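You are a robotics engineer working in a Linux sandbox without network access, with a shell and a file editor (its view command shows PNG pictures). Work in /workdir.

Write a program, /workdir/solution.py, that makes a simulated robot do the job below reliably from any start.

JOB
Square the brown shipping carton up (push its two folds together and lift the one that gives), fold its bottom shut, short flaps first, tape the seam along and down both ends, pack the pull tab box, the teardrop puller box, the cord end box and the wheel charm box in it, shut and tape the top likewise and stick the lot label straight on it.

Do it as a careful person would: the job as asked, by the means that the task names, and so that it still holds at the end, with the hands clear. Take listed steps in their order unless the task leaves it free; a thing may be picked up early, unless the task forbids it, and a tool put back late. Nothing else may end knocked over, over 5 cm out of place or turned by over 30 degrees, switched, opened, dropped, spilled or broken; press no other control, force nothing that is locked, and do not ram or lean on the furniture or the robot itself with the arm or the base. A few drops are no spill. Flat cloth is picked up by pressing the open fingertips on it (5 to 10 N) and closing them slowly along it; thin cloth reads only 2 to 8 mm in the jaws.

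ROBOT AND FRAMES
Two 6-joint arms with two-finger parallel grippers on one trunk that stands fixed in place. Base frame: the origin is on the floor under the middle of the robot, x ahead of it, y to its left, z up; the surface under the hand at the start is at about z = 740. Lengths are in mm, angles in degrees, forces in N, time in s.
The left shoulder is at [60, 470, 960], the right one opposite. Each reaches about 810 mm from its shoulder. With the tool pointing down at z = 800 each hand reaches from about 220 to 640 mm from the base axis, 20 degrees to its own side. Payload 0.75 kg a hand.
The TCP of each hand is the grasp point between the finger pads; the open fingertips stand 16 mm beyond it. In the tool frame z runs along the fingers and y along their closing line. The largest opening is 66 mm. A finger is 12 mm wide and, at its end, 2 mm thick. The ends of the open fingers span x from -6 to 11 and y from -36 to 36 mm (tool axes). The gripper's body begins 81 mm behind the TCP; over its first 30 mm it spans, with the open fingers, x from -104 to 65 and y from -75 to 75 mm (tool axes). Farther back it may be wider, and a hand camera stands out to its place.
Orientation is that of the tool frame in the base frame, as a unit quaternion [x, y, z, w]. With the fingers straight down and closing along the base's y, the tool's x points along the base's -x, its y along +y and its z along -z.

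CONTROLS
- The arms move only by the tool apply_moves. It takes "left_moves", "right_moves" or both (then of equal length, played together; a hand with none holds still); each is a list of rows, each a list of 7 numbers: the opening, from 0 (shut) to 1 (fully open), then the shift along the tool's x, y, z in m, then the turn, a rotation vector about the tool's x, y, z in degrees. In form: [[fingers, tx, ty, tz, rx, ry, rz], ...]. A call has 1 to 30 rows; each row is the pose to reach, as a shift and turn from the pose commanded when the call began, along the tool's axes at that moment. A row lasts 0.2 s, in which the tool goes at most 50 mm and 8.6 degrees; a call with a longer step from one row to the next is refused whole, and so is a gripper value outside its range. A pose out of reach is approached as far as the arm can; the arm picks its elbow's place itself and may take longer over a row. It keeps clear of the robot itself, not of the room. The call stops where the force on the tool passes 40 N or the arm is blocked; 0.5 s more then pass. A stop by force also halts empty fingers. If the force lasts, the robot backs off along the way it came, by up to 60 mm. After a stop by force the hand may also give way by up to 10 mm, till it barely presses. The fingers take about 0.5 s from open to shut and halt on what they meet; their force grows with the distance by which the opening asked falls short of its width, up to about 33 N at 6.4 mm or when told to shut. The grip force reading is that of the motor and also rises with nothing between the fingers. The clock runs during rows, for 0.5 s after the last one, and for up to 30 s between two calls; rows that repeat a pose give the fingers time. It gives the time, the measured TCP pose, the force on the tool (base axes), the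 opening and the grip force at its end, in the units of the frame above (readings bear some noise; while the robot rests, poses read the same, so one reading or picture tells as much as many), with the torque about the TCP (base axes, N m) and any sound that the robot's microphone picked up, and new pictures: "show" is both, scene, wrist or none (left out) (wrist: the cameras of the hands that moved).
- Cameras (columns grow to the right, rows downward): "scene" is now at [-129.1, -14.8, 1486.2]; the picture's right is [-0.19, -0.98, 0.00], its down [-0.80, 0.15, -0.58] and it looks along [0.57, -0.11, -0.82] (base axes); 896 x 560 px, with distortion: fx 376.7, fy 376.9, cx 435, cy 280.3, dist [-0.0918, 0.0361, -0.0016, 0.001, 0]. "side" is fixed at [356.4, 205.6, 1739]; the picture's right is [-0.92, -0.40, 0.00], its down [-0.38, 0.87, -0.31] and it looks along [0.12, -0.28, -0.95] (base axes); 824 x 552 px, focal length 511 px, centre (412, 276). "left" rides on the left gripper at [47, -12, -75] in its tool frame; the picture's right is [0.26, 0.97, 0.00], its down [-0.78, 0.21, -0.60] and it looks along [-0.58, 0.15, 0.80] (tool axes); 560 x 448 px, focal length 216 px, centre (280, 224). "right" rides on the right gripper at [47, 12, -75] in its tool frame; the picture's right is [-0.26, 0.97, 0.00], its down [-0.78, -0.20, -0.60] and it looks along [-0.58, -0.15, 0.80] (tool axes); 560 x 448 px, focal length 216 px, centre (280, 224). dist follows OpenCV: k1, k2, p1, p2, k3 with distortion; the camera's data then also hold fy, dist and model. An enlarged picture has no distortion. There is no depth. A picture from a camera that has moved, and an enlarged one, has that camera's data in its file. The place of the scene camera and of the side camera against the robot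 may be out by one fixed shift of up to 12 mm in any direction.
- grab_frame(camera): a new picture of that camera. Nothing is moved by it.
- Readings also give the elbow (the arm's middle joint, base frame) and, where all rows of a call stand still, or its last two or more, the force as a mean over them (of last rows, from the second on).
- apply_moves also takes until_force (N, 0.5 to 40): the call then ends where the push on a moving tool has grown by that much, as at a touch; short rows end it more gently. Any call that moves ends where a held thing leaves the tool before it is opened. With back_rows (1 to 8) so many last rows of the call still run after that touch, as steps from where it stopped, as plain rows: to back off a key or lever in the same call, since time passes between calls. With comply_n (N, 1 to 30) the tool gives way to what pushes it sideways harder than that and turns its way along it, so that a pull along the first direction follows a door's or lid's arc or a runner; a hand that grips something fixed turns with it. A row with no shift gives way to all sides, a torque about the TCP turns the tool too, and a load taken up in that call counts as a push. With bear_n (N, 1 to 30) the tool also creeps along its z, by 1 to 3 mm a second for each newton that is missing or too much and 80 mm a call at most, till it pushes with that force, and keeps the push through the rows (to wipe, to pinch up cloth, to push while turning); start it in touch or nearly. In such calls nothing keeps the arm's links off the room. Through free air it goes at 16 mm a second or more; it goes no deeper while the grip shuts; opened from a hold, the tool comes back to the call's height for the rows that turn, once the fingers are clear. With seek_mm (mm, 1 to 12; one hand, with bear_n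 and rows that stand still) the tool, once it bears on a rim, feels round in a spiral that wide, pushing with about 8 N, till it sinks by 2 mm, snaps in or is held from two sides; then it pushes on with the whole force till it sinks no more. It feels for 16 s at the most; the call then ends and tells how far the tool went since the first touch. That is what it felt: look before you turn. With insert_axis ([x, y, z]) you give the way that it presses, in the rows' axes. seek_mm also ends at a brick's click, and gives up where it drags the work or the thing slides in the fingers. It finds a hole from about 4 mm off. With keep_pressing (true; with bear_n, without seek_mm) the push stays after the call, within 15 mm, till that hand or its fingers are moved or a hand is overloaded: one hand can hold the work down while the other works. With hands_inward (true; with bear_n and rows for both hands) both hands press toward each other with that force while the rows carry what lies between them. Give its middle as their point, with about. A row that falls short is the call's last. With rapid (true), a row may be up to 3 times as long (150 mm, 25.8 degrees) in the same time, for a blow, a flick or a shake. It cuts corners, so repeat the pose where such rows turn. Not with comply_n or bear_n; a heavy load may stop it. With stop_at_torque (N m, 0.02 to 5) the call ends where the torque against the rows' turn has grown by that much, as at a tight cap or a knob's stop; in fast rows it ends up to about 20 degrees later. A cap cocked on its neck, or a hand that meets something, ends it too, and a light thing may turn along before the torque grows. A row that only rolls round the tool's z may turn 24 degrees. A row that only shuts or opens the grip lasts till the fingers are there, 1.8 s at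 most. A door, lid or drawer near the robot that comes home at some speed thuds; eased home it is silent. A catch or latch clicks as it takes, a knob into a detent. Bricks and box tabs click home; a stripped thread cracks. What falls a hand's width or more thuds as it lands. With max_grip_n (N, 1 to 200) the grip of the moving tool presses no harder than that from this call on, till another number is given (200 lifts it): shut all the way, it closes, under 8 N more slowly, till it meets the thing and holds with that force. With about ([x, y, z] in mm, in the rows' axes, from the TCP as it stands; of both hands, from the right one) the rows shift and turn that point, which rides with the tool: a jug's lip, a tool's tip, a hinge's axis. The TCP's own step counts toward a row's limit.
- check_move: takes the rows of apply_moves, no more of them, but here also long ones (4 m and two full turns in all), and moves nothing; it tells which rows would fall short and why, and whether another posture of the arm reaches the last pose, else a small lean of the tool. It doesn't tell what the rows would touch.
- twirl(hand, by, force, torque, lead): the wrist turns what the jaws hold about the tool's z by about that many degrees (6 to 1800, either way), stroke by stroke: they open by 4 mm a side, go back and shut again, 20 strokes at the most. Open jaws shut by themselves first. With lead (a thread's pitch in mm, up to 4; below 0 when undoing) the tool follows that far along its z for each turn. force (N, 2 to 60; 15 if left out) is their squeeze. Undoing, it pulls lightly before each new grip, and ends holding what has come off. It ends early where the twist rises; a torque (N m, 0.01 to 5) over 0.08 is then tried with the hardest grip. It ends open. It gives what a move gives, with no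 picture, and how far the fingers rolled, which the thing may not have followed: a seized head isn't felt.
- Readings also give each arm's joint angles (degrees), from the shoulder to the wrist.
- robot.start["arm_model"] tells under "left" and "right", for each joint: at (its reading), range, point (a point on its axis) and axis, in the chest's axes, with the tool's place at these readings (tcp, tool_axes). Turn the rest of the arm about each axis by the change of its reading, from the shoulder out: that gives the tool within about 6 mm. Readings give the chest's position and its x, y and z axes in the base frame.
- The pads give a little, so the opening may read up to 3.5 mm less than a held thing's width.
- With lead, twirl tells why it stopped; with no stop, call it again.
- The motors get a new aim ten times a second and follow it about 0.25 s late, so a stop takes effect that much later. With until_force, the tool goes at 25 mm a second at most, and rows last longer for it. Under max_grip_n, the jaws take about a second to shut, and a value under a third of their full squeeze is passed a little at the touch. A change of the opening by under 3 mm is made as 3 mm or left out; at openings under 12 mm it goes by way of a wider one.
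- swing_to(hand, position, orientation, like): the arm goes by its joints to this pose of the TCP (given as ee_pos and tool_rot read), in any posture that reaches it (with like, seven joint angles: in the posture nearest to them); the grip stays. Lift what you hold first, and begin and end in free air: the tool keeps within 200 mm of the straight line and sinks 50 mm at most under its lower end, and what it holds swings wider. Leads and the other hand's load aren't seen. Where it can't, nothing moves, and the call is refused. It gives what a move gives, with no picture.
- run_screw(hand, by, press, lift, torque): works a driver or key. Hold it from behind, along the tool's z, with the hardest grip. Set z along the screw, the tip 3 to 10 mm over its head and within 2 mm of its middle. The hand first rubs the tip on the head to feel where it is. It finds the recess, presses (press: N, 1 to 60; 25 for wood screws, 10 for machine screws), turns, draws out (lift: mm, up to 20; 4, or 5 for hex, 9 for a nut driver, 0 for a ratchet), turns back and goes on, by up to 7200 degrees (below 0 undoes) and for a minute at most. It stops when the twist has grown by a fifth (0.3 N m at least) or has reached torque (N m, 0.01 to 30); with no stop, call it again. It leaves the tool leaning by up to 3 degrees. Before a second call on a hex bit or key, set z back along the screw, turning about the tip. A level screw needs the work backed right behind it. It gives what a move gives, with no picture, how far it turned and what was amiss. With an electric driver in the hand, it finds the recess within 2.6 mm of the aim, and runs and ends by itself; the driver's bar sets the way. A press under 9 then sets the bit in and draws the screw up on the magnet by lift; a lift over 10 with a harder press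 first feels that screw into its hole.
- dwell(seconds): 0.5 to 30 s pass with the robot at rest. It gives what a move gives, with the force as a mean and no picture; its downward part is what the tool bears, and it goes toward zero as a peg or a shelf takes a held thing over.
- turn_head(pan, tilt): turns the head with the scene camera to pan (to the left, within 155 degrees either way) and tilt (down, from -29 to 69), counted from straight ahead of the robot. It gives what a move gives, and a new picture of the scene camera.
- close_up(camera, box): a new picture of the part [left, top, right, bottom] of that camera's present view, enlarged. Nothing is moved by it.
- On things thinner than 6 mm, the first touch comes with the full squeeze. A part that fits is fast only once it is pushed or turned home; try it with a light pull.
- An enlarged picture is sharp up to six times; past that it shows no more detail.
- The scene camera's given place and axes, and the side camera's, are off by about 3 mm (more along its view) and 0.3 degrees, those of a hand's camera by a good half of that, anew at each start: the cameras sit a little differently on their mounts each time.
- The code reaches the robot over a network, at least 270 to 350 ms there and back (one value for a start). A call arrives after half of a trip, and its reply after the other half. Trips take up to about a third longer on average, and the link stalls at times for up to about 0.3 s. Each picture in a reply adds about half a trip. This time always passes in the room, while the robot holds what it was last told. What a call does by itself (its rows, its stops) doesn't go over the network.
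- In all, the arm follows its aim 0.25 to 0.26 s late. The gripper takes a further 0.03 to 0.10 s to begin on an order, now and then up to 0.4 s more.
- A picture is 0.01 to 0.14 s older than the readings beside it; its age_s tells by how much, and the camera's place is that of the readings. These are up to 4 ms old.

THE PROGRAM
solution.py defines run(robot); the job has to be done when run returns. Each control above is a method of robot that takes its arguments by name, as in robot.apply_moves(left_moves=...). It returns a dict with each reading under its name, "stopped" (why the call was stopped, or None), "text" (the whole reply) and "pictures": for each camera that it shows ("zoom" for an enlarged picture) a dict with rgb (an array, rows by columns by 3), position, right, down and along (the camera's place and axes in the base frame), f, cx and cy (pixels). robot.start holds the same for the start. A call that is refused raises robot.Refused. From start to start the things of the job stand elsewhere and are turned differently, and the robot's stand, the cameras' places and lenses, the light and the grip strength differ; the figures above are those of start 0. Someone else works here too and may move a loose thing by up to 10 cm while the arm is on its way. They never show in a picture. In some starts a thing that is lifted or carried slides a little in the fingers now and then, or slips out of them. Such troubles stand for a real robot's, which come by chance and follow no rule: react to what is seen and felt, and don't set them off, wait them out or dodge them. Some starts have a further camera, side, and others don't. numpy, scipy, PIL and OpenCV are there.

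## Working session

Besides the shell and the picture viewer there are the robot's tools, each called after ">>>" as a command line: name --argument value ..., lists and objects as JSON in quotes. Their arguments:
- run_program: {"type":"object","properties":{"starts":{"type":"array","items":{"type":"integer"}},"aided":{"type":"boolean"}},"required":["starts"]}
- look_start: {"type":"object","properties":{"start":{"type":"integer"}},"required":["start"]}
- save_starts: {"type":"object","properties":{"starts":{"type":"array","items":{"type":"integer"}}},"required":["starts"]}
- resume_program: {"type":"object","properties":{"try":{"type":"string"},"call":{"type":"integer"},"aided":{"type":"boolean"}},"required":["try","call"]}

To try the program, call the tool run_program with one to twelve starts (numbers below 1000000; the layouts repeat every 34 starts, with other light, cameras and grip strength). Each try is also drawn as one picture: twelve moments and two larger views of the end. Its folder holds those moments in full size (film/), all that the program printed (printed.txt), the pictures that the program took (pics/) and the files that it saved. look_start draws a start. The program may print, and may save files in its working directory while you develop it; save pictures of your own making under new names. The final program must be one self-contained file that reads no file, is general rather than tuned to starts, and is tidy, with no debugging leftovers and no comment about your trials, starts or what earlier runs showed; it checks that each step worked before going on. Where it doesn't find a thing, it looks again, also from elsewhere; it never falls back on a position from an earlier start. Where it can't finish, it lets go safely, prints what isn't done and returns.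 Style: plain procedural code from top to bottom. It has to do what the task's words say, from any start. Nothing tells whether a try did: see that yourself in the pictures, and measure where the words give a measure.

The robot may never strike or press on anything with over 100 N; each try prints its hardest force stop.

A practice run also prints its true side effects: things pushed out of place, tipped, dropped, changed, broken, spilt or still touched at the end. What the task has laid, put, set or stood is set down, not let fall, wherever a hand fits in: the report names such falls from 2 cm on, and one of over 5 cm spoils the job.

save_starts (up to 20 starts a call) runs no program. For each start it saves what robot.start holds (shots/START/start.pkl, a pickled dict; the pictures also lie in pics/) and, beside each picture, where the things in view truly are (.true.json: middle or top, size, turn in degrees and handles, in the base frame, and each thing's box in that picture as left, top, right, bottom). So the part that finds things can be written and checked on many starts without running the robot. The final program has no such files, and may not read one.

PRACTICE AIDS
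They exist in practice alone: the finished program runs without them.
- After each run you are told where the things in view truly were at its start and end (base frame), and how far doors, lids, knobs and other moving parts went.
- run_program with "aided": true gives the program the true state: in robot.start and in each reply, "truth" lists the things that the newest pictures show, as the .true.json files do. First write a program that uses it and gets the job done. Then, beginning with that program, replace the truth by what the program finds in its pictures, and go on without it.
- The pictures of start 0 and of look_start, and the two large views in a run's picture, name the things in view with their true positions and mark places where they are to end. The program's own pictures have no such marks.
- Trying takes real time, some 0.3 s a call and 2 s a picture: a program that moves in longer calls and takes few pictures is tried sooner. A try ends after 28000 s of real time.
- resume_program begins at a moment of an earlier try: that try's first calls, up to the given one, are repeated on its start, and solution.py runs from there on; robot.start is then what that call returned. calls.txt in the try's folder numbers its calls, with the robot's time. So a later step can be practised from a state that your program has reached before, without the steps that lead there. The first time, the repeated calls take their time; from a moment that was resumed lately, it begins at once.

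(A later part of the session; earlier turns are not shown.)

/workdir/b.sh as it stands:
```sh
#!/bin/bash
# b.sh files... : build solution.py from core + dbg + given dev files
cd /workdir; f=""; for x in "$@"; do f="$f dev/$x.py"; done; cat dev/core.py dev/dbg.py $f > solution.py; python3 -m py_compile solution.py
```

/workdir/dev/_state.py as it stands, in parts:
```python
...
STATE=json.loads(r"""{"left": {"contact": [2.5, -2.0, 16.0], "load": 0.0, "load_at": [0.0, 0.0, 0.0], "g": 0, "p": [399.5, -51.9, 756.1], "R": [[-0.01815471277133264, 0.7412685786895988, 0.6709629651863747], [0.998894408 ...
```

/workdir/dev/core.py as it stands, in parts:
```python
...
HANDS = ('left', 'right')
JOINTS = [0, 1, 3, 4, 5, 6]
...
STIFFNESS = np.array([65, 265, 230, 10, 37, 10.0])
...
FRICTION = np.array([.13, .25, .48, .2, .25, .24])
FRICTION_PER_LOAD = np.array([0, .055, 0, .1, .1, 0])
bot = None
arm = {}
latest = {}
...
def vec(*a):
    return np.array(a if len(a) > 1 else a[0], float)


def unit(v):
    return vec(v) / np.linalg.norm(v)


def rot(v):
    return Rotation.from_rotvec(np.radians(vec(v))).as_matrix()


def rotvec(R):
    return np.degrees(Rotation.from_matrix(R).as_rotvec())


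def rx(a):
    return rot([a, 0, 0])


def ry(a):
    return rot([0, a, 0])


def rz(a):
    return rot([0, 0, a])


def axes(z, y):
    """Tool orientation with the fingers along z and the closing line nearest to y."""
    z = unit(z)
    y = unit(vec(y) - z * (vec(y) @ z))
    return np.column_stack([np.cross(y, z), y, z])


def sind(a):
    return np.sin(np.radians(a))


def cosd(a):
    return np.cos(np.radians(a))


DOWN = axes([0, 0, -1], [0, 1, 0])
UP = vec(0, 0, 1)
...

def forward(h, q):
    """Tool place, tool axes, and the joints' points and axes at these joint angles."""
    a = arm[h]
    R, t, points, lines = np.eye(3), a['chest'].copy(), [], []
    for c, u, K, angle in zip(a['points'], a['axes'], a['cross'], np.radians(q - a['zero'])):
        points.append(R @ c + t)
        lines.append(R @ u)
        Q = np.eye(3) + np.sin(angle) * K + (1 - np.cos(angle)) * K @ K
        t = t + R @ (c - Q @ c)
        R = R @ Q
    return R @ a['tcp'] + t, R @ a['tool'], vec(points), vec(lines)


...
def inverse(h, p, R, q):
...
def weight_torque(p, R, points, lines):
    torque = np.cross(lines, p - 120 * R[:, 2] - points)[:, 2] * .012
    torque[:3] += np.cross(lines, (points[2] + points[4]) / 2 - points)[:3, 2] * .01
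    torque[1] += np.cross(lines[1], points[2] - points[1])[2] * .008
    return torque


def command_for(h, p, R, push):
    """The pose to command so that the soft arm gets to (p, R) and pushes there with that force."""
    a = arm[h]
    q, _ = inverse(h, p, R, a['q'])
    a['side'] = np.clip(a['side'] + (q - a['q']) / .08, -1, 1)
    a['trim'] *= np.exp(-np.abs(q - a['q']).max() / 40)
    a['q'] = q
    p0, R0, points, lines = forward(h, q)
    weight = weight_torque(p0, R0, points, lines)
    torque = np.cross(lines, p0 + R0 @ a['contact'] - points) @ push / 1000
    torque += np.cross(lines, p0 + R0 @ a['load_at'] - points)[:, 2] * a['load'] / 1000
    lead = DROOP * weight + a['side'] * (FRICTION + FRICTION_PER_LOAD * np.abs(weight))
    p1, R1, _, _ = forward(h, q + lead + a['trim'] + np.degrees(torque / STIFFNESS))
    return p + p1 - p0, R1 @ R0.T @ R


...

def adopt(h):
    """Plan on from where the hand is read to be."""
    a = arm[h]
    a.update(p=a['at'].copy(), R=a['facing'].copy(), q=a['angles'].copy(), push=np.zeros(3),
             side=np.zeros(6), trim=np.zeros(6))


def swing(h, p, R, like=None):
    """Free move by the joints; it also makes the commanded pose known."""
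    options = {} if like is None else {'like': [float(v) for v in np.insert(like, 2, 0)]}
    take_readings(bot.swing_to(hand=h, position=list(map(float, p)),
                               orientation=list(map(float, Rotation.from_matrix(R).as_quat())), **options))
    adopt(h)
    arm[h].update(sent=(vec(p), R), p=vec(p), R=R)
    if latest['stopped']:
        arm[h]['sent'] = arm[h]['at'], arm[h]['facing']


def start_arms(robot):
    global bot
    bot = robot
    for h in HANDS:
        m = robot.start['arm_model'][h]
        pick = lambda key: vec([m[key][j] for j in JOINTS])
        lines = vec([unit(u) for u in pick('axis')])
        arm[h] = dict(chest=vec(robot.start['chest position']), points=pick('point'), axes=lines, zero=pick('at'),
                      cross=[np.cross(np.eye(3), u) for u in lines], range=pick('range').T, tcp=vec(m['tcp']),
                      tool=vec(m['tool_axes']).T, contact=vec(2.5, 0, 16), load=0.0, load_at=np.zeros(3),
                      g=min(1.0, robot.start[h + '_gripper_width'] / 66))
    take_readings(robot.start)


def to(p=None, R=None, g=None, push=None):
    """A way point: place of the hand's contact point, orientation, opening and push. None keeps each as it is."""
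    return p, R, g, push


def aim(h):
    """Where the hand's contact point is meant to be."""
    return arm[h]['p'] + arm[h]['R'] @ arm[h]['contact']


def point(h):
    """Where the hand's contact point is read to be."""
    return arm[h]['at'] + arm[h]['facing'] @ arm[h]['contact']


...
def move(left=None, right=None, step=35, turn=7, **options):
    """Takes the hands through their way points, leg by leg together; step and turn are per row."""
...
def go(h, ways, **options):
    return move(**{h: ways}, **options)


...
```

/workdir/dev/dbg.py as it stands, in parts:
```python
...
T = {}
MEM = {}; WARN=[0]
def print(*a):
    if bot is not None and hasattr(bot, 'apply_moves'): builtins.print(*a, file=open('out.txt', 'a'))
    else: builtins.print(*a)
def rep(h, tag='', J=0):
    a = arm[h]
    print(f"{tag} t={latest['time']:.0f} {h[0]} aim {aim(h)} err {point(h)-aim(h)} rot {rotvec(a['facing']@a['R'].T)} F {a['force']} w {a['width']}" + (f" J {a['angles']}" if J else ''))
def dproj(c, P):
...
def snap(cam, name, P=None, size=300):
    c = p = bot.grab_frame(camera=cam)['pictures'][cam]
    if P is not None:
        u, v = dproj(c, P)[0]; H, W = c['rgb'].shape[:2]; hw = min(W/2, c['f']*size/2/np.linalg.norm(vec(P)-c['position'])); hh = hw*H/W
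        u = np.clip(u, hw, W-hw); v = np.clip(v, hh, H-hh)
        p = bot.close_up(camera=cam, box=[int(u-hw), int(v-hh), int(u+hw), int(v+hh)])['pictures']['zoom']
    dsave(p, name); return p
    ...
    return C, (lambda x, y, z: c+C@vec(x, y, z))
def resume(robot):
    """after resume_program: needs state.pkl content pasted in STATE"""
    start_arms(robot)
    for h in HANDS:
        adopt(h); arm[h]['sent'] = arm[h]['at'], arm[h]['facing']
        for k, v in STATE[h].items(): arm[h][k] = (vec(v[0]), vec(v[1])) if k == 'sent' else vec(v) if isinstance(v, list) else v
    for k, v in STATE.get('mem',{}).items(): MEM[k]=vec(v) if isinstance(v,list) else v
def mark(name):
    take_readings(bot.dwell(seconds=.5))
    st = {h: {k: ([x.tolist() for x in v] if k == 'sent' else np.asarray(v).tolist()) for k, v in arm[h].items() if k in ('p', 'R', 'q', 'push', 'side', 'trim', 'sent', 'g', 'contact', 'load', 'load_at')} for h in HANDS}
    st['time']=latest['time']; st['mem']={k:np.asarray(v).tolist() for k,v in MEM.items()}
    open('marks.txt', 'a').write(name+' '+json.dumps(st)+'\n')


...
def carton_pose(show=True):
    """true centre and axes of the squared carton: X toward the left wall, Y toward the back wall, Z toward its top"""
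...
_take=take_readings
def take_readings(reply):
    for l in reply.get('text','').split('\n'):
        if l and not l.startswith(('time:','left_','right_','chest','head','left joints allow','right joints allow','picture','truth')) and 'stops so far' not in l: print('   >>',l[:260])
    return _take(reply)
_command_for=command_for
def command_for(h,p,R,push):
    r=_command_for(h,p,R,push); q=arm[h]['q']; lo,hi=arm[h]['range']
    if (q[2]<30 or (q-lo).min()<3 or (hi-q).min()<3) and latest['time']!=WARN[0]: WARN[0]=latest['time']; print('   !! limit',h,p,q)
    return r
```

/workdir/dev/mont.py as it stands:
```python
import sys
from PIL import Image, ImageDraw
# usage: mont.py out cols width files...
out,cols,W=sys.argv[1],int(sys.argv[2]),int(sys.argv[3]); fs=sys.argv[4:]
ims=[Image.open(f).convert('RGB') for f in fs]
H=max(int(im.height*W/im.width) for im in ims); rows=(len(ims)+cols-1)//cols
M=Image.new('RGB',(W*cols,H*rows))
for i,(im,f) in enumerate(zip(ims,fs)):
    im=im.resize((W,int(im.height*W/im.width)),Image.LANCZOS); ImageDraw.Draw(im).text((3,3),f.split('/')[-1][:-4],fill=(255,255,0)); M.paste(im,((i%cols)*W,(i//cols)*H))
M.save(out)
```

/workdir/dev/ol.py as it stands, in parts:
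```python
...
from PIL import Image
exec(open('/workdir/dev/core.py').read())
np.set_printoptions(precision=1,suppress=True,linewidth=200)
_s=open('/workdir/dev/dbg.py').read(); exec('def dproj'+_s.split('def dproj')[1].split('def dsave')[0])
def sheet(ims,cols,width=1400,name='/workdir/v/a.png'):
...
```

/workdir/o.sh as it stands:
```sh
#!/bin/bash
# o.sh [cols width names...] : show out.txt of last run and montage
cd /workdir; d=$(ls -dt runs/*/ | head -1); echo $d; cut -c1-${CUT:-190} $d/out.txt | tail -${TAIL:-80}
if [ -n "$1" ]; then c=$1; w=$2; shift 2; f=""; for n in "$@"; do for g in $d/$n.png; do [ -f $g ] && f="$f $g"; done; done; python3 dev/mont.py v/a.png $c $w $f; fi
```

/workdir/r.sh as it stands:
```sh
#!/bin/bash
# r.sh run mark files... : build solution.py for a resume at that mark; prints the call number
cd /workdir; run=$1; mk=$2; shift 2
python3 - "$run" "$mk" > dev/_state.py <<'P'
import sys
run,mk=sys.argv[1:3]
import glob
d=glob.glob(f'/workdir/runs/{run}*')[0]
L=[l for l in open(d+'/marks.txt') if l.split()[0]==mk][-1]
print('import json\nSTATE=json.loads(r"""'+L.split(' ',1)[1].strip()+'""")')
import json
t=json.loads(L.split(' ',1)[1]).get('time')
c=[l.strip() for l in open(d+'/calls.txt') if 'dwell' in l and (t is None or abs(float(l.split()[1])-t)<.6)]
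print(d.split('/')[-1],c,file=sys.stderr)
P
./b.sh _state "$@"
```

```bash
cd /workdir && python3 - <<'E'
s=open('dev/core.py').read()
s=s.replace('''def forward(h, q):
    """Tool place, tool axes, and the joints' points and axes at these joint angles."""
    a = arm[h]
''','''def forward(h, q):
    """Tool place, tool axes, and the joints' points and axes at these true joint angles."""
    a = arm[h]
''')
s=s.replace("p1, R1, _, _ = forward(h, q + lead + a['trim'] + np.degrees(torque / STIFFNESS))","p1, R1, _, _ = forward(h, q - a['offset'] + lead + a['trim'] + np.degrees(torque / STIFFNESS))")
old=s[s.index("def take_readings"):s.index("def adopt")]
new='''def take_readings(reply):
    """Notes a reply; the hands' poses are corrected by the joints' offsets."""
    latest.clear()
    latest.update(reply)
    for h in HANDS:
        a = arm[h]
        a['read'] = vec(reply[h + '_ee_pos']), Rotation.from_quat(reply[h + '_tool_rot']).as_matrix()
        q = vec(reply[h + '_joint angles'])[JOINTS]
        (p0, R0, _, _), (p1, R1, _, _) = forward(h, q), forward(h, q + a['offset'])
        a.update(at=a['read'][0] + p1 - p0, facing=R1 @ R0.T @ a['read'][1], angles=q + a['offset'],
                 force=vec(reply[h + '_wrist_force']), width=reply[h + '_gripper_width'])
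    return reply


def sensed(h):
    """The force on the hand's contact point, reckoned mainly from the joints that have little friction."""
    a = arm[h]
    p, R, points, lines = forward(h, a['angles'] - a['offset'])
    torque = np.cross(lines, p - points) @ a['force'] / 1000 + lines @ vec(latest[h + '_torque'])
    torque += np.cross(lines, p + R @ a['load_at'] - points)[:, 2] * a['load'] / 1000
    friction = np.radians(FRICTION + FRICTION_PER_LOAD * np.abs(weight_torque(p, R, points, lines))) * STIFFNESS
    levers = np.cross(lines, p + R @ a['contact'] - points) / 1000
    return np.linalg.lstsq(levers / friction[:, None], torque / friction + .6 * a['side'], rcond=None)[0]


'''
s=s.replace(old,new)
old=s[s.index("def swing"):s.index("def start_arms")]
new='''def swing(h, p, R, like=None):
    """Free move by the joints; it also makes the commanded pose known."""
    a = arm[h]
    q = a['angles'] if like is None else vec(like)
    p0, R0, _, _ = forward(h, q)
    for f in np.linspace(.125, 1, 8):
        q, _ = inverse(h, p0 + (vec(p) - p0) * f, rot(rotvec(R @ R0.T) * f) @ R0, q)
    p1, R1, _, _ = forward(h, q - a['offset'])
    take_readings(bot.swing_to(hand=h, position=p1.tolist(), orientation=Rotation.from_matrix(R1).as_quat().tolist(),
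                               like=np.insert(q - a['offset'], 2, 0).tolist()))
    adopt(h)
    a.update(sent=(p1, R1), p=vec(p), R=R)
    if latest['stopped']:
        a['sent'] = a['read']


'''
s=s.replace(old,new)
s=s.replace("load=0.0, load_at=np.zeros(3),\n","load=0.0, load_at=np.zeros(3),\n                      offset=np.zeros(6),")
s=s.replace("offset=np.zeros(6),                      g=","offset=np.zeros(6), g=")
s=s.replace("""        if latest['stopped']:
            print('stopped:', latest['stopped'])
            for h in HANDS:
                adopt(h)
                arm[h]['sent'] = arm[h]['at'], arm[h]['facing']
""","""        if latest['stopped'] or 'out of reach' in latest['text']:
            print('stopped:', latest['stopped'] or 'out of reach')
            for h in HANDS:
                adopt(h)
                arm[h]['sent'] = arm[h]['read']
""")
open('dev/core.py','w').write(s)
s=open('dev/dbg.py').read()
s=s.replace("F {a['force']} w","F {sensed(h)} w")
old=s[s.index("def resume"):s.index("def mark")]
new='''OFF29={'left':[0.4,-0.5,0.3,-0.9,-0.25,-0.25],'right':[-1.4,-0.7,0.55,4.3,-0.8,1.3]}
def resume(robot):
    """after resume_program: needs state.pkl content pasted in STATE"""
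    start_arms(robot)
    for h in HANDS: arm[h]['offset']=vec(STATE[h].get('offset',OFF29[h]))
    take_readings(robot.start)
    for h in HANDS:
        adopt(h); arm[h]['sent'] = arm[h]['read']
        for k, v in STATE[h].items():
            if k in('p','R','q') and 'offset' not in STATE[h]: continue
            arm[h][k] = (vec(v[0]), vec(v[1])) if k == 'sent' else vec(v) if isinstance(v, list) else v
    for k, v in STATE.get('mem',{}).items(): MEM[k]=vec(v) if isinstance(v,list) else v
'''
s=s.replace(old,new).replace("'load', 'load_at')} for h","'load', 'load_at', 'offset')} for h")
s+='''
def kframe(show=True):
    """work frame of the standing carton: s along the seam (leftward), c across (away), z true height"""
    c,F=carton_pose(show); s=F[:,0]*np.sign(F[1,0]); s=unit([s[0],s[1],0]); K=np.column_stack([s,np.cross(s,UP),UP])
    return K,(lambda *v: vec(c[0],c[1],0)+K@vec(*v))
'''
open('dev/dbg.py','w').write(s)
E
grep -n "offset=" dev/core.py
cat > dev/e15.py <<'E'
def run(robot):
    resume(robot)
    move([to(push=[0,0,0]),to(aim('left')+[-20,0,8]),to(aim('left')+[-60,30,60]),to([330,280,960])],[to(aim('right')+[0,-40,30]),to([350,-260,960])])
    for h in HANDS: swing(h,arm[h]['p'],arm[h]['R'])
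    c,F=carton_pose(); C=rz(np.degrees(np.arctan2(F[1,2],F[0,2]))); a=arm['right']; a['contact']=vec(2.5,0,6)
    R0=C@axes([cosd(33),sind(33),0],[0,0,-1]); g=C@vec(-108,0,76.5)
    go('right',[to(c+g-70*R0[:,2]+[0,0,30],R0,.6),to(c+g-40*R0[:,2]),to(c+g)],step=25); rep('right',J=1)
    go('right',[to(g=0),to(),to(),to()])
    Q1=rz(25)@ry(90)@C.T; c1=vec(400,-55,862)
    go('right',to(c+g+[0,0,30]),step=10); carton_pose()
    go('right',[to(c+(c1-c)*f+[0,0,15+45*np.sin(np.pi*f*.9)]+rot(rotvec(Q1)*f)@g,rot(rotvec(Q1)*f)@R0) for f in (.25,.5,.75,1)],turn=5); carton_pose(); rep('right',J=1)
    go('right',to(c1+Q1@g-[0,0,3]),step=6); carton_pose(); rep('right')
    go('right',[to(g=.6),to(),to(),to(aim('right')-60*a['R'][:,2])],step=15)
    go('right',to([400,-260,1050],DOWN,0)); kframe()
    mark('stood')
    K,W=kframe(); s,cx=K[:,0],K[:,1]
    S={'left':1,'right':-1}
    for h in HANDS: arm[h]['contact']=vec(2.5,0,16)
    lean=lambda h,l: axes(-S[h]*s*sind(l)-UP*cosd(l),s*cosd(l)-S[h]*UP*sind(l))
    def arc(h,f,r,off=0): return W(S[h]*(111-r*sind(f)+(5+off)*cosd(f)),0,903+r*cosd(f)+(5+off)*sind(f))
    move([to(arc('left',0,-5,70)+[0,0,40],lean('left',60),0),to(arc('left',0,-5,0))],[to(arc('right',0,60,50)+[0,0,40],lean('right',50),0),to(arc('right',0,60,8))]); rep('left',J=1); rep('right',J=1)
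    for f in (0,5,10,15,20,30,40,55,70,90):
        go('right',[to(arc('right',f,60),lean('right',50-f*.5)),to()],step=5); rep('right',f); print('     L',sensed('left'),point('left')-aim('left')); carton_pose()
    snap('side','d90',W(0,0,900),500)
    go('right',[to(arc('right',70,60,20)),to(arc('right',40,60,40))]); carton_pose()
    go('left',to(aim('left')+40*s))
    K,W=kframe(); s,cx=K[:,0],K[:,1]
    for depth,gap in ((15,66),(25,66),(25,45),(25,32),(25,22),(25,14)):
        go('right',[to(W(-90,0,990),lean('right',0),1),to(W(-90,0,905-depth))],step=12)
        go('right',[to(W(-116+gap/2,0,905-depth),g=gap/66),to(),to()],step=5); rep('right',(depth,gap)); carton_pose()
        go('right',[to(W(-90,0,905-depth),g=1),to(),to(W(-90,0,990))],step=12); K,W=kframe(); s,cx=K[:,0],K[:,1]
    bot.dwell(seconds=15); carton_pose()
    mark('one')
E
./r.sh 023 over e15
```

```text
187:                      offset=np.zeros(6), g=min(1.0, robot.start[h + '_gripper_width'] / 66))023_start29 ['25 29.0 s dwell', '59 125.6 s dwell', '63 128.7 s dwell']
```

>>> resume_program --try "023_start29" --call 63 --aided true

```text
start 29: the program ran to its end; ended at 290 s after 108 calls; force stops 0; side effects: none; picture: runs/036_start29/film.png
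truly, at the start (base frame, mm): pull tab box middle [355.0, 142.0, 757.0], turned -127.0 degrees; brown shipping carton inside top [474.0, -34.0, 818.0], turned -92.0 degrees; teardrop puller box middle [342.0, 263.0, 757.0], turned 54.0 degrees; cord end box middle [557.0, 146.0, 757.0], turned -133.0 degrees; wheel charm box middle [495.0, 263.0, 757.0], turned 129.0 degrees; lot label middle [654.0, 215.0, 815.0], turned -90.0 degrees; brown shipping carton left bottom flap middle [435.0, 2.0, 748.0], turned to 0.0 degrees (shut 90.0, open 0.0); brown shipping carton front bottom flap middle [430.0, -33.0, 742.0], turned to 0.0 degrees (shut 90.0, open 0.0); brown shipping carton back bottom flap middle [425.0, -182.0, 751.0], turned to 0.0 degrees (shut 90.0, open 0.0); brown shipping carton right bottom flap middle [428.0, -218.0, 744.0], turned to -0.0 degrees (shut 90.0, open 0.0); brown shipping carton left wall middle [515.0, 0.0, 748.0], turned to 2.0 degrees (shut 90.0, open 0.0); brown shipping carton back wall middle [509.0, -185.0, 751.0], turned to 178.0 degrees (shut 90.0, open 0.0); brown shipping carton left top flap middle [595.0, -3.0, 748.0], turned to 0.0 degrees (shut 90.0, open 0.0); label feeder middle [680.0, 215.0, 777.0], turned -90.0 degrees; brown shipping carton front top flap middle [597.0, -38.0, 742.0], turned to 0.0 degrees (shut 90.0, open 0.0)
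truly, at the end (base frame, mm): brown shipping carton middle [412.0, -83.0, 861.0], turned -50.0 degrees; pull tab box middle [355.0, 142.0, 757.0], turned -127.0 degrees; brown shipping carton inside top [471.0, -34.0, 901.0], turned -50.0 degrees; teardrop puller box middle [342.0, 263.0, 757.0], turned 54.0 degrees; cord end box middle [561.0, 175.0, 757.0], turned -135.0 degrees; wheel charm box middle [495.0, 263.0, 757.0], turned 129.0 degrees; lot label middle [654.0, 215.0, 815.0], turned -90.0 degrees; brown shipping carton left bottom flap middle [409.0, 37.0, 941.0], turned to -1.1 degrees (shut 90.0, open 0.0); brown shipping carton front bottom flap middle [413.0, -83.0, 945.0], turned to 0.7 degrees (shut 90.0, open 0.0); brown shipping carton left wall middle [409.0, 36.0, 861.0], turned to 75.7 degrees (shut 90.0, open 0.0); brown shipping carton right bottom flap middle [551.0, -131.0, 941.0], turned to 6.4 degrees (shut 90.0, open 0.0); brown shipping carton back bottom flap middle [550.0, -15.0, 945.0], turned to -0.6 degrees (shut 90.0, open 0.0); brown shipping carton left top flap middle [409.0, 36.0, 782.0], turned to 1.2 degrees (shut 90.0, open 0.0); brown shipping carton right wall middle [553.0, -135.0, 861.0], turned to 75.7 degrees (shut 90.0, open 0.0); brown shipping carton back wall middle [550.0, -15.0, 861.0], turned to 104.3 degrees (shut 90.0, open 0.0); brown shipping carton front top flap middle [412.0, -83.0, 778.0], turned to 0.3 degrees (shut 90.0, open 0.0)
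truly, parts that move: brown shipping carton left bottom flap turns from 90 (shut) to 0 (open) degrees: 0 at the start, -1.2 to 0 on the way, -1.1 at the end; brown shipping carton front bottom flap turns from 90 (shut) to 0 (open) degrees: 0 at the start, 0 to 2.5 on the way, 0.7 at the end; brown shipping carton back bottom flap turns from 90 (shut) to 0 (open) degrees: 0 at the start, -1.8 to 1.3 on the way, -0.6 at the end; brown shipping carton right bottom flap turns from 90 (shut) to 0 (open) degrees: -0 at the start, -0.5 to 16.9 on the way, 6.4 at the end; brown shipping carton left wall turns from 90 (shut) to 0 (open) degrees: 2 at the start, 2 to 90 on the way, 75.7 at the end; brown shipping carton back wall turns from 90 (shut) to 0 (open) degrees: 178 at the start, 90 to 178 on the way, 104.3 at the end; brown shipping carton left top flap turns from 90 (shut) to 0 (open) degrees: 0 at the start, 0 to 1.3 on the way, 1.2 at the end; brown shipping carton front top flap turns from 90 (shut) to 0 (open) degrees: 0 at the start, 0 to 1.1 on the way, 0.3 at the end
```

```bash
cd /workdir && CUT=150 ./o.sh 1 700 d90
```

```text
runs/036_start29/
15 t=180 r aim [ 449.6 -144.   962.2] err [ 5.3 -0.8 12.4] rot [ 1.1 -1.8 -0.6] F [ 1.3  0.2 -4.2] w 0.0
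     L [-4.2  5.4  1.9] [ 1.5 -3.2  2.9]
   carton [428.7 -43.  861. ] X [-0.55, 0.84, 0.01] Z [-0.01, 0.0, -1.0] n10 e10.9 bw=105 lw=75 rbf=5 rw=75
20 t=182 r aim [ 447.5 -139.3  961.1] err [ 6.3 -2.  11.3] rot [ 0.7 -1.4 -0.9] F [3.9 0.8 0.9] w 0.0
     L [-4.2  5.3  2.1] [ 1.7 -3.4  2.9]
   carton [431.  -40.4 861. ] X [-0.57, 0.82, 0.01] Z [-0.02, 0.0, -1.0] n10 e13.9 bw=109 lw=71 rbf=6 rw=71
30 t=184 r aim [ 443.4 -130.4  957.5] err [ 7.5 -2.6 12.7] rot [ 1.1 -1.6 -0.9] F [ 5.6  2.  -3.2] w 0.0
     L [-1.8  2.9  1.2] [ 1.6 -3.6  2.7]
   carton [426.1 -38.1 860.9] X [-0.59, 0.81, 0.02] Z [-0.02, 0.0, -1.0] n10 e19.4 bw=116 lw=64 rbf=6 rw=64
40 t=187 r aim [ 439.7 -122.1  952.2] err [ 5.4 -1.5 12.3] rot [ 1.  -1.6 -0.5] F [-11.7  -8.1  -0.2] w 0.0
     L [-1.7  2.1 -0.1] [ 1.8 -3.7  2.7]
   carton [420.7 -34.4 860.9] X [-0.63, 0.77, 0.02] Z [-0.02, 0.01, -1.0] n10 e24.8 bw=124 lw=56 rbf=5 rw=56
55 t=189 r aim [ 434.9 -111.6  941.5] err [ 5.7 -0.4 11.8] rot [ 1.2 -1.4 -0.9] F [-9.7 -8.4 -1.4] w 0.0
     L [-1.3  2.9 -0.3] [ 1.9 -3.8  2.7]
   carton [415.1 -28.3 860.8] X [-0.68, 0.73, 0.02] Z [-0.03, 0.01, -1.0] n10 e29.7 bw=130 lw=50 rbf=4 rw=50
70 t=192 r aim [ 431.5 -103.9  928.2] err [ 7.3 -1.6 12.3] rot [ 1.2 -1.1 -0.8] F [-5.6 -5.5  3.6] w 0.0
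     L [-1.9  3.3  0.2] [ 2.  -3.9  2.6]
   carton [413.6 -22.8 860.8] X [-0.73, 0.68, 0.03] Z [-0.03, 0.01, -1.0] n10 e32.3 bw=134 lw=46 rbf=4 rw=46
90 t=195 r aim [429.3 -99.1 908. ] err [ 5.9  0.6 11.3] rot [ 1.1 -1.3 -0.7] F [-10.1 -10.2  -0.9] w 0.0
     L [-2.6  0.5  0.3] [ 2.1 -3.9  2.6]
   carton [403.1 -14.3 860.8] X [-0.83, 0.56, 0.03] Z [-0.03, 0.01, -1.0] n10 e37.2 bw=141 lw=39 rbf=3 rw=39
   carton [414.4 -47.6 861.7] X [-0.84, 0.55, -0.02] Z [0.0, -0.04, -1.0] n10 e20.0 bw=118 lw=62 rw=62
   carton [414.4 -47.6 861.7] X [-0.84, 0.55, -0.02] Z [0.0, -0.04, -1.0] n10 e20.0 bw=118 lw=62 rw=62
   !! limit right [ 479.2 -113.2 1002. ] [ 39.8  47.7  26.    1.7 106.2  -5.7]
   >> right hand out of reach, approached as far as the arm can: row 5 (row 5: the arm is stretched; short by 7.0 mm and 3.0 degrees)
stopped: out of reach
   !! limit right [ 481.7 -105.9 1004.3] [ 40.3  50.3  20.6   1.6 107.7  -7.3]
(15, 66) t=209 r aim [483.8 -93.  890. ] err [ 2.4  0.6 15. ] rot [ 0.9 -1.2  0.1] F [0.5 0.1 0.6] w 65.9
   carton [413.4 -44.2 861.2] X [-0.86, 0.51, 0.0] Z [0.0, 0.0, -1.0] n10 e19.3 bw=118 lw=62 rw=62
   !! limit right [491.3 -95.6 961.6] [ 40.4  52.   25.8   1.5 100.9  -7.3]
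   >> right hand out of reach, approached as far as the arm can: row 10 (row 10: the arm is stretched; short by 27.0 mm and 2.0 degrees)
stopped: out of reach
   carton [415.1 -45.8 861.3] X [-0.85, 0.53, -0.02] Z [0.01, -0.01, -1.0] n11 e19.8 bw=118 lw=62 rw=62
   !! limit right [ 491.7  -95.  1003.1] [ 40.7  60.1   2.    0.9 115.9 -11.8]
   >> right hand out of reach, approached as far as the arm can: row 1 (row 1: the arm is stretched; short by 11.0 mm and 4.0 degrees)
stopped: out of reach
   !! limit right [489.7 -98.4 993.3] [ 40.3  51.7  20.1   1.6 105.1  -7.4]
(25, 66) t=220 r aim [485.5 -89.8 880. ] err [ 1.5  0.8 21.5] rot [ 1.  -1.6 -0. ] F [-7.5 -7.7  1.2] w 65.9
   carton [413.4 -44.2 861.3] X [-0.86, 0.51, 0.0] Z [-0.0, 0.0, -1.0] n10 e19.3 bw=118 lw=62 rw=62
   !! limit right [492.8 -92.5 962.1] [40.5 50.2 29.2  1.6 97.6 -7.4]
   >> right hand out of reach, approached as far as the arm can: row 11 (row 11: the arm is stretched; short by 11.0 mm and 0.0 degrees)
stopped: out of reach
   carton [418.7 -42.  861.6] X [-0.83, 0.56, -0.02] Z [0.0, -0.03, -1.0] n10 e17.9 bw=114 lw=66 rw=66
   !! limit right [ 493.4  -91.6 1001. ] [ 40.9  60.3   2.    0.8 115.1 -10.7]
   >> right hand out of reach, approached as far as the arm can: row 1 (row 1: the arm is stretched; short by 12.0 mm and 3.0 degrees)
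stopped: out of reach
   !! limit right [492.2 -93.  979. ] [ 40.6  52.5  21.4   1.6 103.   -7.5]
(25, 45) t=230 r aim [495.9 -94.8 880. ] err [ 2.4  2.2 22.3] rot [ 1.5 -1.8  0.3] F [10.3  8.9  6.5] w 45.0
   carton [417.9 -39.4 861.4] X [-0.85, 0.53, 0.0] Z [0.0, 0.0, -1.0] n10 e17.3 bw=114 lw=66 rw=66
   !! limit right [494.2 -91.9 962.1] [40.5 51.  27.6  1.5 98.2 -7.7]
   >> right hand out of reach, approached as far as the arm can: row 10 (row 10: the arm is stretched; short by 6.0 mm and 0.0 degrees)
stopped: out of reach
   carton [418.6 -41.9 861.6] X [-0.83, 0.56, -0.02] Z [0.0, -0.03, -1.0] n10 e17.9 bw=114 lw=66 rw=66
   !! limit right [ 493.9  -90.6 1004.5] [ 40.9  59.8   2.3   0.9 114.5 -11.1]
   >> right hand out of reach, approached as far as the arm can: row 1 (row 1: the arm is stretched; short by 9.0 mm and 3.0 degrees)
stopped: out of reach
   !! limit right [ 492.5  -92.7 1001. ] [ 40.6  50.8  20.5   1.5 103.1  -7.9]
(25, 32) t=242 r aim [501.1 -98.4 880. ] err [ 2.5  4.3 22.2] rot [ 1.9 -1.8  0. ] F [5.2 5.4 5.4] w 31.9
   carton [417.7 -39.1 861.4] X [-0.84, 0.54, 0.0] Z [0.0, 0.0, -1.0] n10 e17.2 bw=114 fbf=2 lw=66 rw=66
   !! limit right [493.6 -92.2 984.2] [40.5 48.  29.1  1.5 97.2 -8.1]
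   carton [413.6 -36.2 861.5] X [-0.84, 0.54, -0.01] Z [0.0, -0.02, -1.0] n10 e13.9 bw=109 lw=71 rw=71
   !! limit right [ 492.2  -87.4 1006.1] [ 41.2  59.9   2.    0.9 114.9 -11.5]
   >> right hand out of reach, approached as far as the arm can: row 1 (row 1: the arm is stretched; short by 4.0 mm and 5.0 degrees)
stopped: out of reach
   !! limit right [ 491.   -91.7 1004.3] [ 40.7  51.   19.4   1.6 103.8  -7.7]
(25, 22) t=254 r aim [502.  -92.8 880. ] err [ 4.   4.9 25.3] rot [ 1.9 -2.1  0.4] F [ 4.5  4.7 11. ] w 22.2
   carton [412.9 -34.  861.4] X [-0.86, 0.51, 0.0] Z [0.0, 0.01, -1.0] n10 e13.5 bw=109 lw=71 rw=71
   !! limit right [490.1 -84.2 984.2] [41.4 49.3 26.7  1.5 98.2 -7.2]
   >> right hand out of reach, approached as far as the arm can: row 13 (row 13: the arm is stretched; short by 7.0 mm and 0.0 degrees)
stopped: out of reach
   carton [409.7 -34.9 861.5] X [-0.84, 0.55, -0.01] Z [0.0, -0.02, -1.0] n10 e14.0 bw=109 lw=71 rw=71
   !! limit right [ 488.1  -82.5 1010.3] [ 41.9  59.1   2.7   0.8 113.9 -10.6]
   >> right hand out of reach, approached as far as the arm can: row 1 (row 1: the arm is stretched; short by 6.0 mm and 4.0 degrees)
stopped: out of reach
   !! limit right [ 488.5  -84.3 1008.6] [ 41.5  48.9  22.8   1.3 100.7  -7.5]
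(25, 14) t=266 r aim [500.8 -94.8 880. ] err [ 0.9  6.7 19.2] rot [ 1.7 -1.3 -0.2] F [4.8 5.8 5.9] w 13.9
   carton [482.6 -20.8 882.1] X [-0.56, 0.8, 0.22] Z [-0.11, 0.19, -0.97] n10 e4.4 bw=96 lw=84 rbf=17 rw=84
   !! limit right [ 485.2  -84.2 1006.2] [41.8 46.5 27.8  1.3 98.1 -7.3]
   carton [479.3 -48.9 861. ] X [-0.58, 0.81, 0.01] Z [-0.01, 0.0, -1.0] n10 e10.7 bw=104 lw=76 rbf=6 rw=76
   carton [479.3 -48.9 861. ] X [-0.58, 0.81, 0.01] Z [-0.01, 0.0, -1.0] n10 e10.7 bw=104 lw=76 rbf=6 rw=76
```

```bash
cd /workdir && head -24 runs/036_start29/out.txt | cut -c1-170
```

```text
   carton [529.2 -20.6 818.4] X [0.02, 1.0, -0.0] Z [1.0, -0.02, -0.0] n10 e0.7 bw=90 lw=90 rw=90
 t=143 r aim [421.2 -18.5 894.9] err [-0.2 -0.1  2.5] rot [-0.3 -0.1  0. ] F [-4.5 -8.   4.8] w 40.1 J [  61.8   39.3  109.5 -146.2   63.4   73. ]
   carton [528.1 -24.  840.3] X [0.03, 1.0, -0.0] Z [1.0, -0.03, -0.02] n11 e0.4 bw=90 lw=90 rw=90
   !! limit right [ 466.9  -24.9 1012.1] [ 38.1  48.3  28.9  29.9  89.9 -73.9]
   >> right hand out of reach, approached as far as the arm can: row 20 (row 20: the arm is stretched; short by 3.0 mm and 2.0 degrees)
stopped: out of reach
   carton [399.1 -57.7 868.1] X [-0.4, 0.92, -0.03] Z [0.06, -0.01, -1.0] n10 e2.4 bbf=-2 bw=93 lw=87 rw=87
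 t=152 r aim [468.7 -24.2 991.1] err [0. 0. 0.] rot [ 0. -0. -0.] F [ 7.5  6.2 -3.2] w 2.5 J [ 37.6  56.3  16.4  31.4  97.2 -70.7]
   !! limit right [469.2 -24.9 992.7] [ 37.6  54.3  21.2  31.2  94.7 -72.1]
   carton [405.  -52.8 868.2] X [-0.4, 0.92, -0.02] Z [0.07, 0.01, -1.0] n10 e2.2 bw=93 lw=87 rw=87
 t=155 r aim [469.3 -22.7 967. ] err [ 1.8  0.4 22.2] rot [ 1.5 -1.8 -0.3] F [20.6 16.2  2.9] w 2.5
   !! limit right [469.7 -23.7 973.4] [ 37.6  52.1  29.2  31.   89.7 -75.1]
   >> right hand out of reach, approached as far as the arm can: row 8 (row 8: the arm is stretched; short by 12.0 mm and 0.0 degrees)
stopped: out of reach
   carton [408.3 -52.6 861.2] X [-0.41, 0.91, 0.0] Z [0.0, 0.0, -1.0] n10 e2.5 bw=93 lw=87 rw=87
   carton [408.3 -52.6 861.2] X [-0.41, 0.91, 0.0] Z [0.0, 0.0, -1.0] n10 e2.5 bw=93 lw=87 rw=87
 t=171 l aim [360.6  53.2 898. ] err [-0.2 -2.3  3. ] rot [-0.4 -0.4  0.2] F [-5.6  7.6  2.4] w 0.0 J [ 47.7  15.4 123.6 138.7  23.8 -60.5]
 t=171 r aim [ 459.3 -165.6  963. ] err [-0.4  2.5  8.8] rot [ 1.  -0.9  0.1] F [-0.  -0.1  4. ] w 0.0 J [ 18.4  30.4  75.   50.6  84.1 -16.7]
0 t=173 r aim [ 456.  -158.3  963. ] err [0.6 1.1 7.9] rot [ 0.6 -0.5 -0.5] F [ 8.5  2.8 -3.7] w 0.0
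     L [-6.   7.7  3.6] [ 0.5 -2.4  2.3]
   carton [409.2 -55.2 861.1] X [-0.41, 0.91, 0.0] Z [-0.01, 0.0, -1.0] n10 e2.3 bw=93 lw=87 rw=87
5 t=175 r aim [ 453.9 -153.5  963.2] err [ 3.7 -0.8 10.4] rot [ 1.1 -1.3 -0.3] F [ 3.2 -0.5 -4.2] w 0.0
     L [-5.   6.4  2.4] [ 0.8 -2.7  2.6]
   carton [409.2 -55.4 861.1] X [-0.41, 0.91, 0.0] Z [-0.01, 0.0, -1.0] n10 e2.5 bw=93 lw=87 rbf=3 rw=87
```

View /workdir/runs/036_start29/film.png

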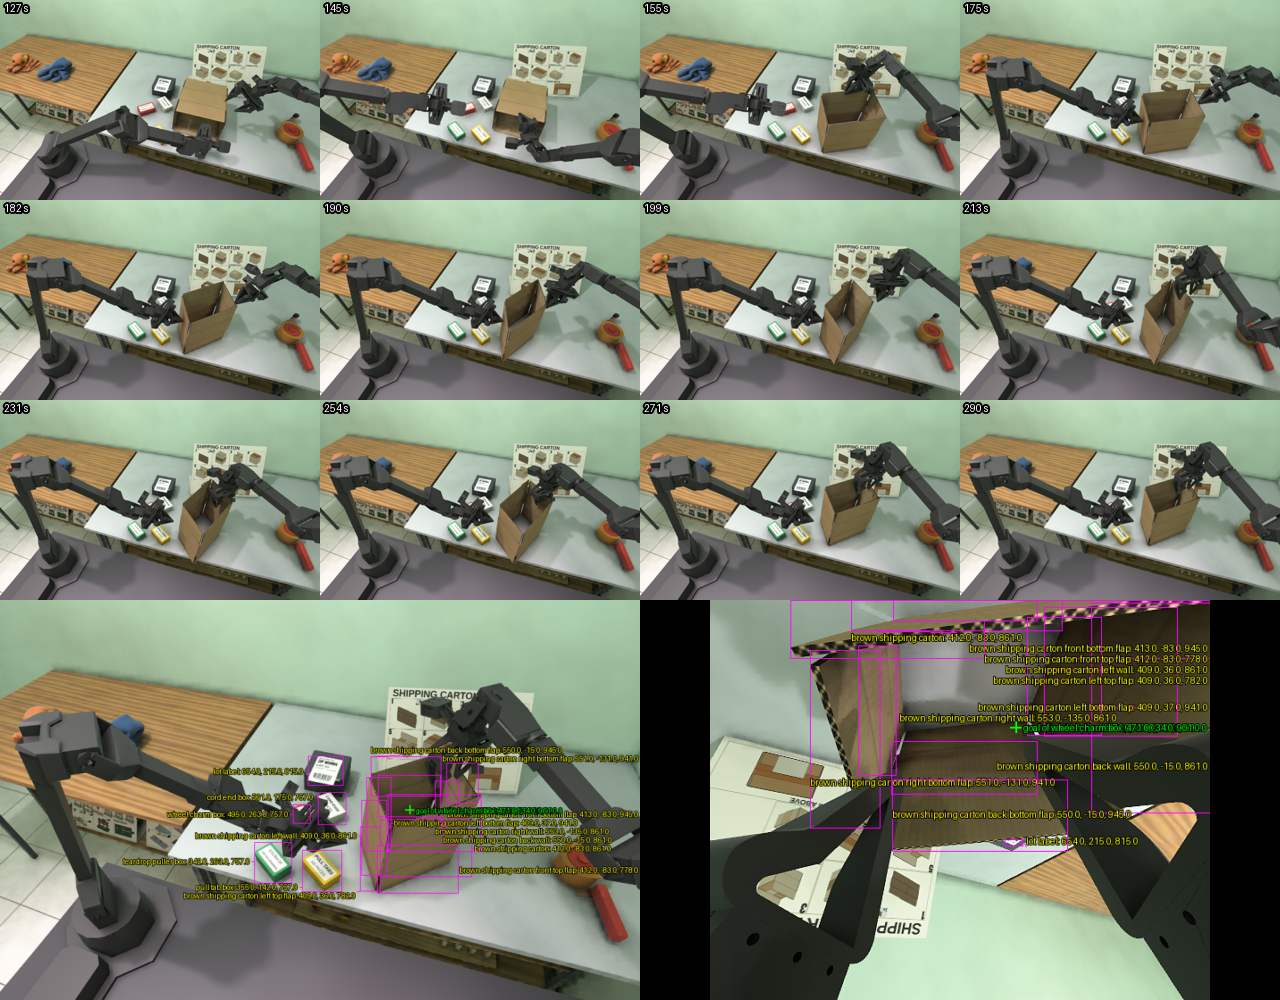

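```bash
cd /workdir
python3 - <<'E'
s=open('dev/dbg.py').read()
s=s.replace("F {sensed(h)} w","F {a['force']} w")
open('dev/dbg.py','w').write(s)
E
cat > dev/e16.py <<'E'
def run(robot):
    resume(robot)
    move([to(push=[0,0,0]),to(aim('left')+[-20,0,8]),to(aim('left')+[-60,30,60]),to([330,280,960])],[to(aim('right')+[0,-40,30]),to([350,-260,960])])
    for h in HANDS: swing(h,arm[h]['p'],arm[h]['R'])
    c,F=carton_pose(); C=rz(np.degrees(np.arctan2(F[1,2],F[0,2]))); a=arm['right']; a['contact']=vec(2.5,0,6)
    R0=C@axes([cosd(40),sind(40),0],[0,0,-1]); g=C@vec(-108,0,76.5)
    go('right',[to(c+g-70*R0[:,2]+[0,0,30],R0,.6),to(c+g-40*R0[:,2]),to(c+g)],step=25)
    go('right',[to(g=0),to(),to(),to()])
    Q1=ry(90)@C.T; c1=vec(385,-45,862)
    go('right',to(c+g+[0,0,30]),step=10)
    go('right',[to(c+(c1-c)*f+[0,0,10+40*np.sin(np.pi*f*.9)]+rot(rotvec(Q1)*f)@g,rot(rotvec(Q1)*f)@R0) for f in (.25,.5,.75,1)],turn=5); carton_pose(); rep('right',J=1)
    go('right',to(c1+Q1@g-[0,0,3]),step=6)
    go('right',[to(g=.6),to(),to(),to(aim('right')-50*a['R'][:,2])],step=15)
    go('right',to([380,-260,1040],rx(30)@rz(90)@DOWN,1)); kframe()
    mark('stood')
    S={'left':1,'right':-1}
    for h in HANDS: arm[h]['contact']=vec(2.5,0,16)
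    def lean(h,l): return axes(-S[h]*s*sind(l)-UP*cosd(l),S[h]*cx)
    def arc(h,f,r,off=0): return W(S[h]*(111-r*sind(f)+(7+off)*cosd(f)),0,903+r*cosd(f)+(7+off)*sind(f))
    for h,o in (('right','left'),('left','right')):
        K,W=kframe(); s,cx=K[:,0],K[:,1]
        move(**{o:[to(arc(o,0,-5,60)+[0,0,50],lean(o,55),1),to(arc(o,0,-5,0))],h:[to(arc(h,0,62,50)+[0,0,40],lean(h,55),1),to(arc(h,0,62,8))]}); rep(o,J=1); rep(h,J=1)
        for f in (5,10,15,20,30,45,60,75,90):
            go(h,[to(arc(h,f,62-f/6)),to()],step=5); print(f,'lag',(K.T@(point(h)-aim(h))),(K.T@(point(o)-aim(o))),'F',K.T@arm[h]['force'],K.T@arm[o]['force']); carton_pose()
        snap('side','d'+h,W(0,0,900),500)
        move(**{h:[to(arc(h,70,50,20)),to(arc(h,30,60,40))],o:[to(),to(aim(o)+40*S[o]*s)]}); carton_pose()
    mark('shorts')
    K,W=kframe(); s,cx=K[:,0],K[:,1]; RV=axes(-UP,s)
    for depth,gap in ((15,66),(25,66),(25,45),(25,32),(25,22),(25,14)):
        go('right',[to(W(-110,0,1010),RV,1),to(W(-90,0,980)),to(W(-90,0,905-depth))],step=12)
        go('right',[to(W(-116+gap/2,0,905-depth),g=gap/66),to(),to()],step=5); rep('right',(depth,gap)); carton_pose()
        go('right',[to(W(-90,0,905-depth),g=1),to(),to(W(-90,0,980))],step=12); K,W=kframe(); s,cx=K[:,0],K[:,1]
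    bot.dwell(seconds=15); carton_pose()
    mark('one')
E
./r.sh 023 over e16
```

```text
023_start29 ['25 29.0 s dwell', '59 125.6 s dwell', '63 128.7 s dwell']
```

>>> resume_program --try "023_start29" --call 63 --aided true

```text
start 29: the program ran to its end; ended at 324 s after 138 calls; force stops 0; side effects: none; picture: runs/037_start29/film.png
truly, at the start (base frame, mm): pull tab box middle [355.0, 142.0, 757.0], turned -127.0 degrees; brown shipping carton inside top [474.0, -34.0, 818.0], turned -92.0 degrees; teardrop puller box middle [342.0, 263.0, 757.0], turned 54.0 degrees; cord end box middle [557.0, 146.0, 757.0], turned -133.0 degrees; wheel charm box middle [495.0, 263.0, 757.0], turned 129.0 degrees; lot label middle [654.0, 215.0, 815.0], turned -90.0 degrees; brown shipping carton left bottom flap middle [435.0, 2.0, 748.0], turned to 0.0 degrees (shut 90.0, open 0.0); brown shipping carton front bottom flap middle [430.0, -33.0, 742.0], turned to 0.0 degrees (shut 90.0, open 0.0); brown shipping carton back bottom flap middle [425.0, -182.0, 751.0], turned to 0.0 degrees (shut 90.0, open 0.0); brown shipping carton right bottom flap middle [428.0, -218.0, 744.0], turned to -0.0 degrees (shut 90.0, open 0.0); brown shipping carton left wall middle [515.0, 0.0, 748.0], turned to 2.0 degrees (shut 90.0, open 0.0); brown shipping carton back wall middle [509.0, -185.0, 751.0], turned to 178.0 degrees (shut 90.0, open 0.0); brown shipping carton left top flap middle [595.0, -3.0, 748.0], turned to 0.0 degrees (shut 90.0, open 0.0); label feeder middle [680.0, 215.0, 777.0], turned -90.0 degrees; brown shipping carton front top flap middle [597.0, -38.0, 742.0], turned to 0.0 degrees (shut 90.0, open 0.0)
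truly, at the end (base frame, mm): brown shipping carton middle [439.0, -277.0, 742.0], turned -7.0 degrees; pull tab box middle [355.0, 142.0, 757.0], turned -127.0 degrees; teardrop puller box middle [342.0, 263.0, 757.0], turned 54.0 degrees; cord end box middle [561.0, 175.0, 757.0], turned -135.0 degrees; wheel charm box middle [495.0, 263.0, 757.0], turned 129.0 degrees; lot label middle [654.0, 215.0, 815.0], turned -90.0 degrees; brown shipping carton back wall middle [438.0, -277.0, 895.0], turned to 89.9 degrees (shut 90.0, open 0.0); brown shipping carton back top flap middle [449.0, -194.0, 896.0], turned to -0.6 degrees (shut 90.0, open 0.0); brown shipping carton back bottom flap middle [428.0, -360.0, 896.0], turned to -0.6 degrees (shut 90.0, open 0.0); brown shipping carton left wall middle [327.0, -263.0, 819.0], turned to 90.1 degrees (shut 90.0, open 0.0); brown shipping carton left top flap middle [338.0, -184.0, 819.0], turned to 1.3 degrees (shut 90.0, open 0.0); brown shipping carton right wall middle [549.0, -291.0, 819.0], turned to 90.1 degrees (shut 90.0, open 0.0); brown shipping carton left bottom flap middle [317.0, -342.0, 819.0], turned to -1.1 degrees (shut 90.0, open 0.0); brown shipping carton right bottom flap middle [539.0, -370.0, 818.0], turned to 0.0 degrees (shut 90.0, open 0.0); brown shipping carton right top flap middle [559.0, -212.0, 818.0], turned to -0.0 degrees (shut 90.0, open 0.0); brown shipping carton front top flap middle [449.0, -194.0, 742.0], turned to 0.9 degrees (shut 90.0, open 0.0)
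truly, parts that move: brown shipping carton left bottom flap turns from 90 (shut) to 0 (open) degrees: 0 at the start, -1.2 to 0 on the way, -1.1 at the end; brown shipping carton front bottom flap turns from 90 (shut) to 0 (open) degrees: 0 at the start, 0 to 1.2 on the way, 1.2 at the end; brown shipping carton back bottom flap turns from 90 (shut) to 0 (open) degrees: 0 at the start, -1 to 5.3 on the way, -0.6 at the end; brown shipping carton right bottom flap turns from 90 (shut) to 0 (open) degrees: -0 at the start, -0.5 to -0 on the way, 0 at the end; brown shipping carton left wall turns from 90 (shut) to 0 (open) degrees: 2 at the start, 2 to 90.1 on the way, 90.1 at the end; brown shipping carton back wall turns from 90 (shut) to 0 (open) degrees: 178 at the start, 89.9 to 178 on the way, 89.9 at the end; brown shipping carton left top flap turns from 90 (shut) to 0 (open) degrees: 0 at the start, 0 to 1.3 on the way, 1.3 at the end; brown shipping carton front top flap turns from 90 (shut) to 0 (open) degrees: 0 at the start, 0 to 0.9 on the way, 0.9 at the end
```

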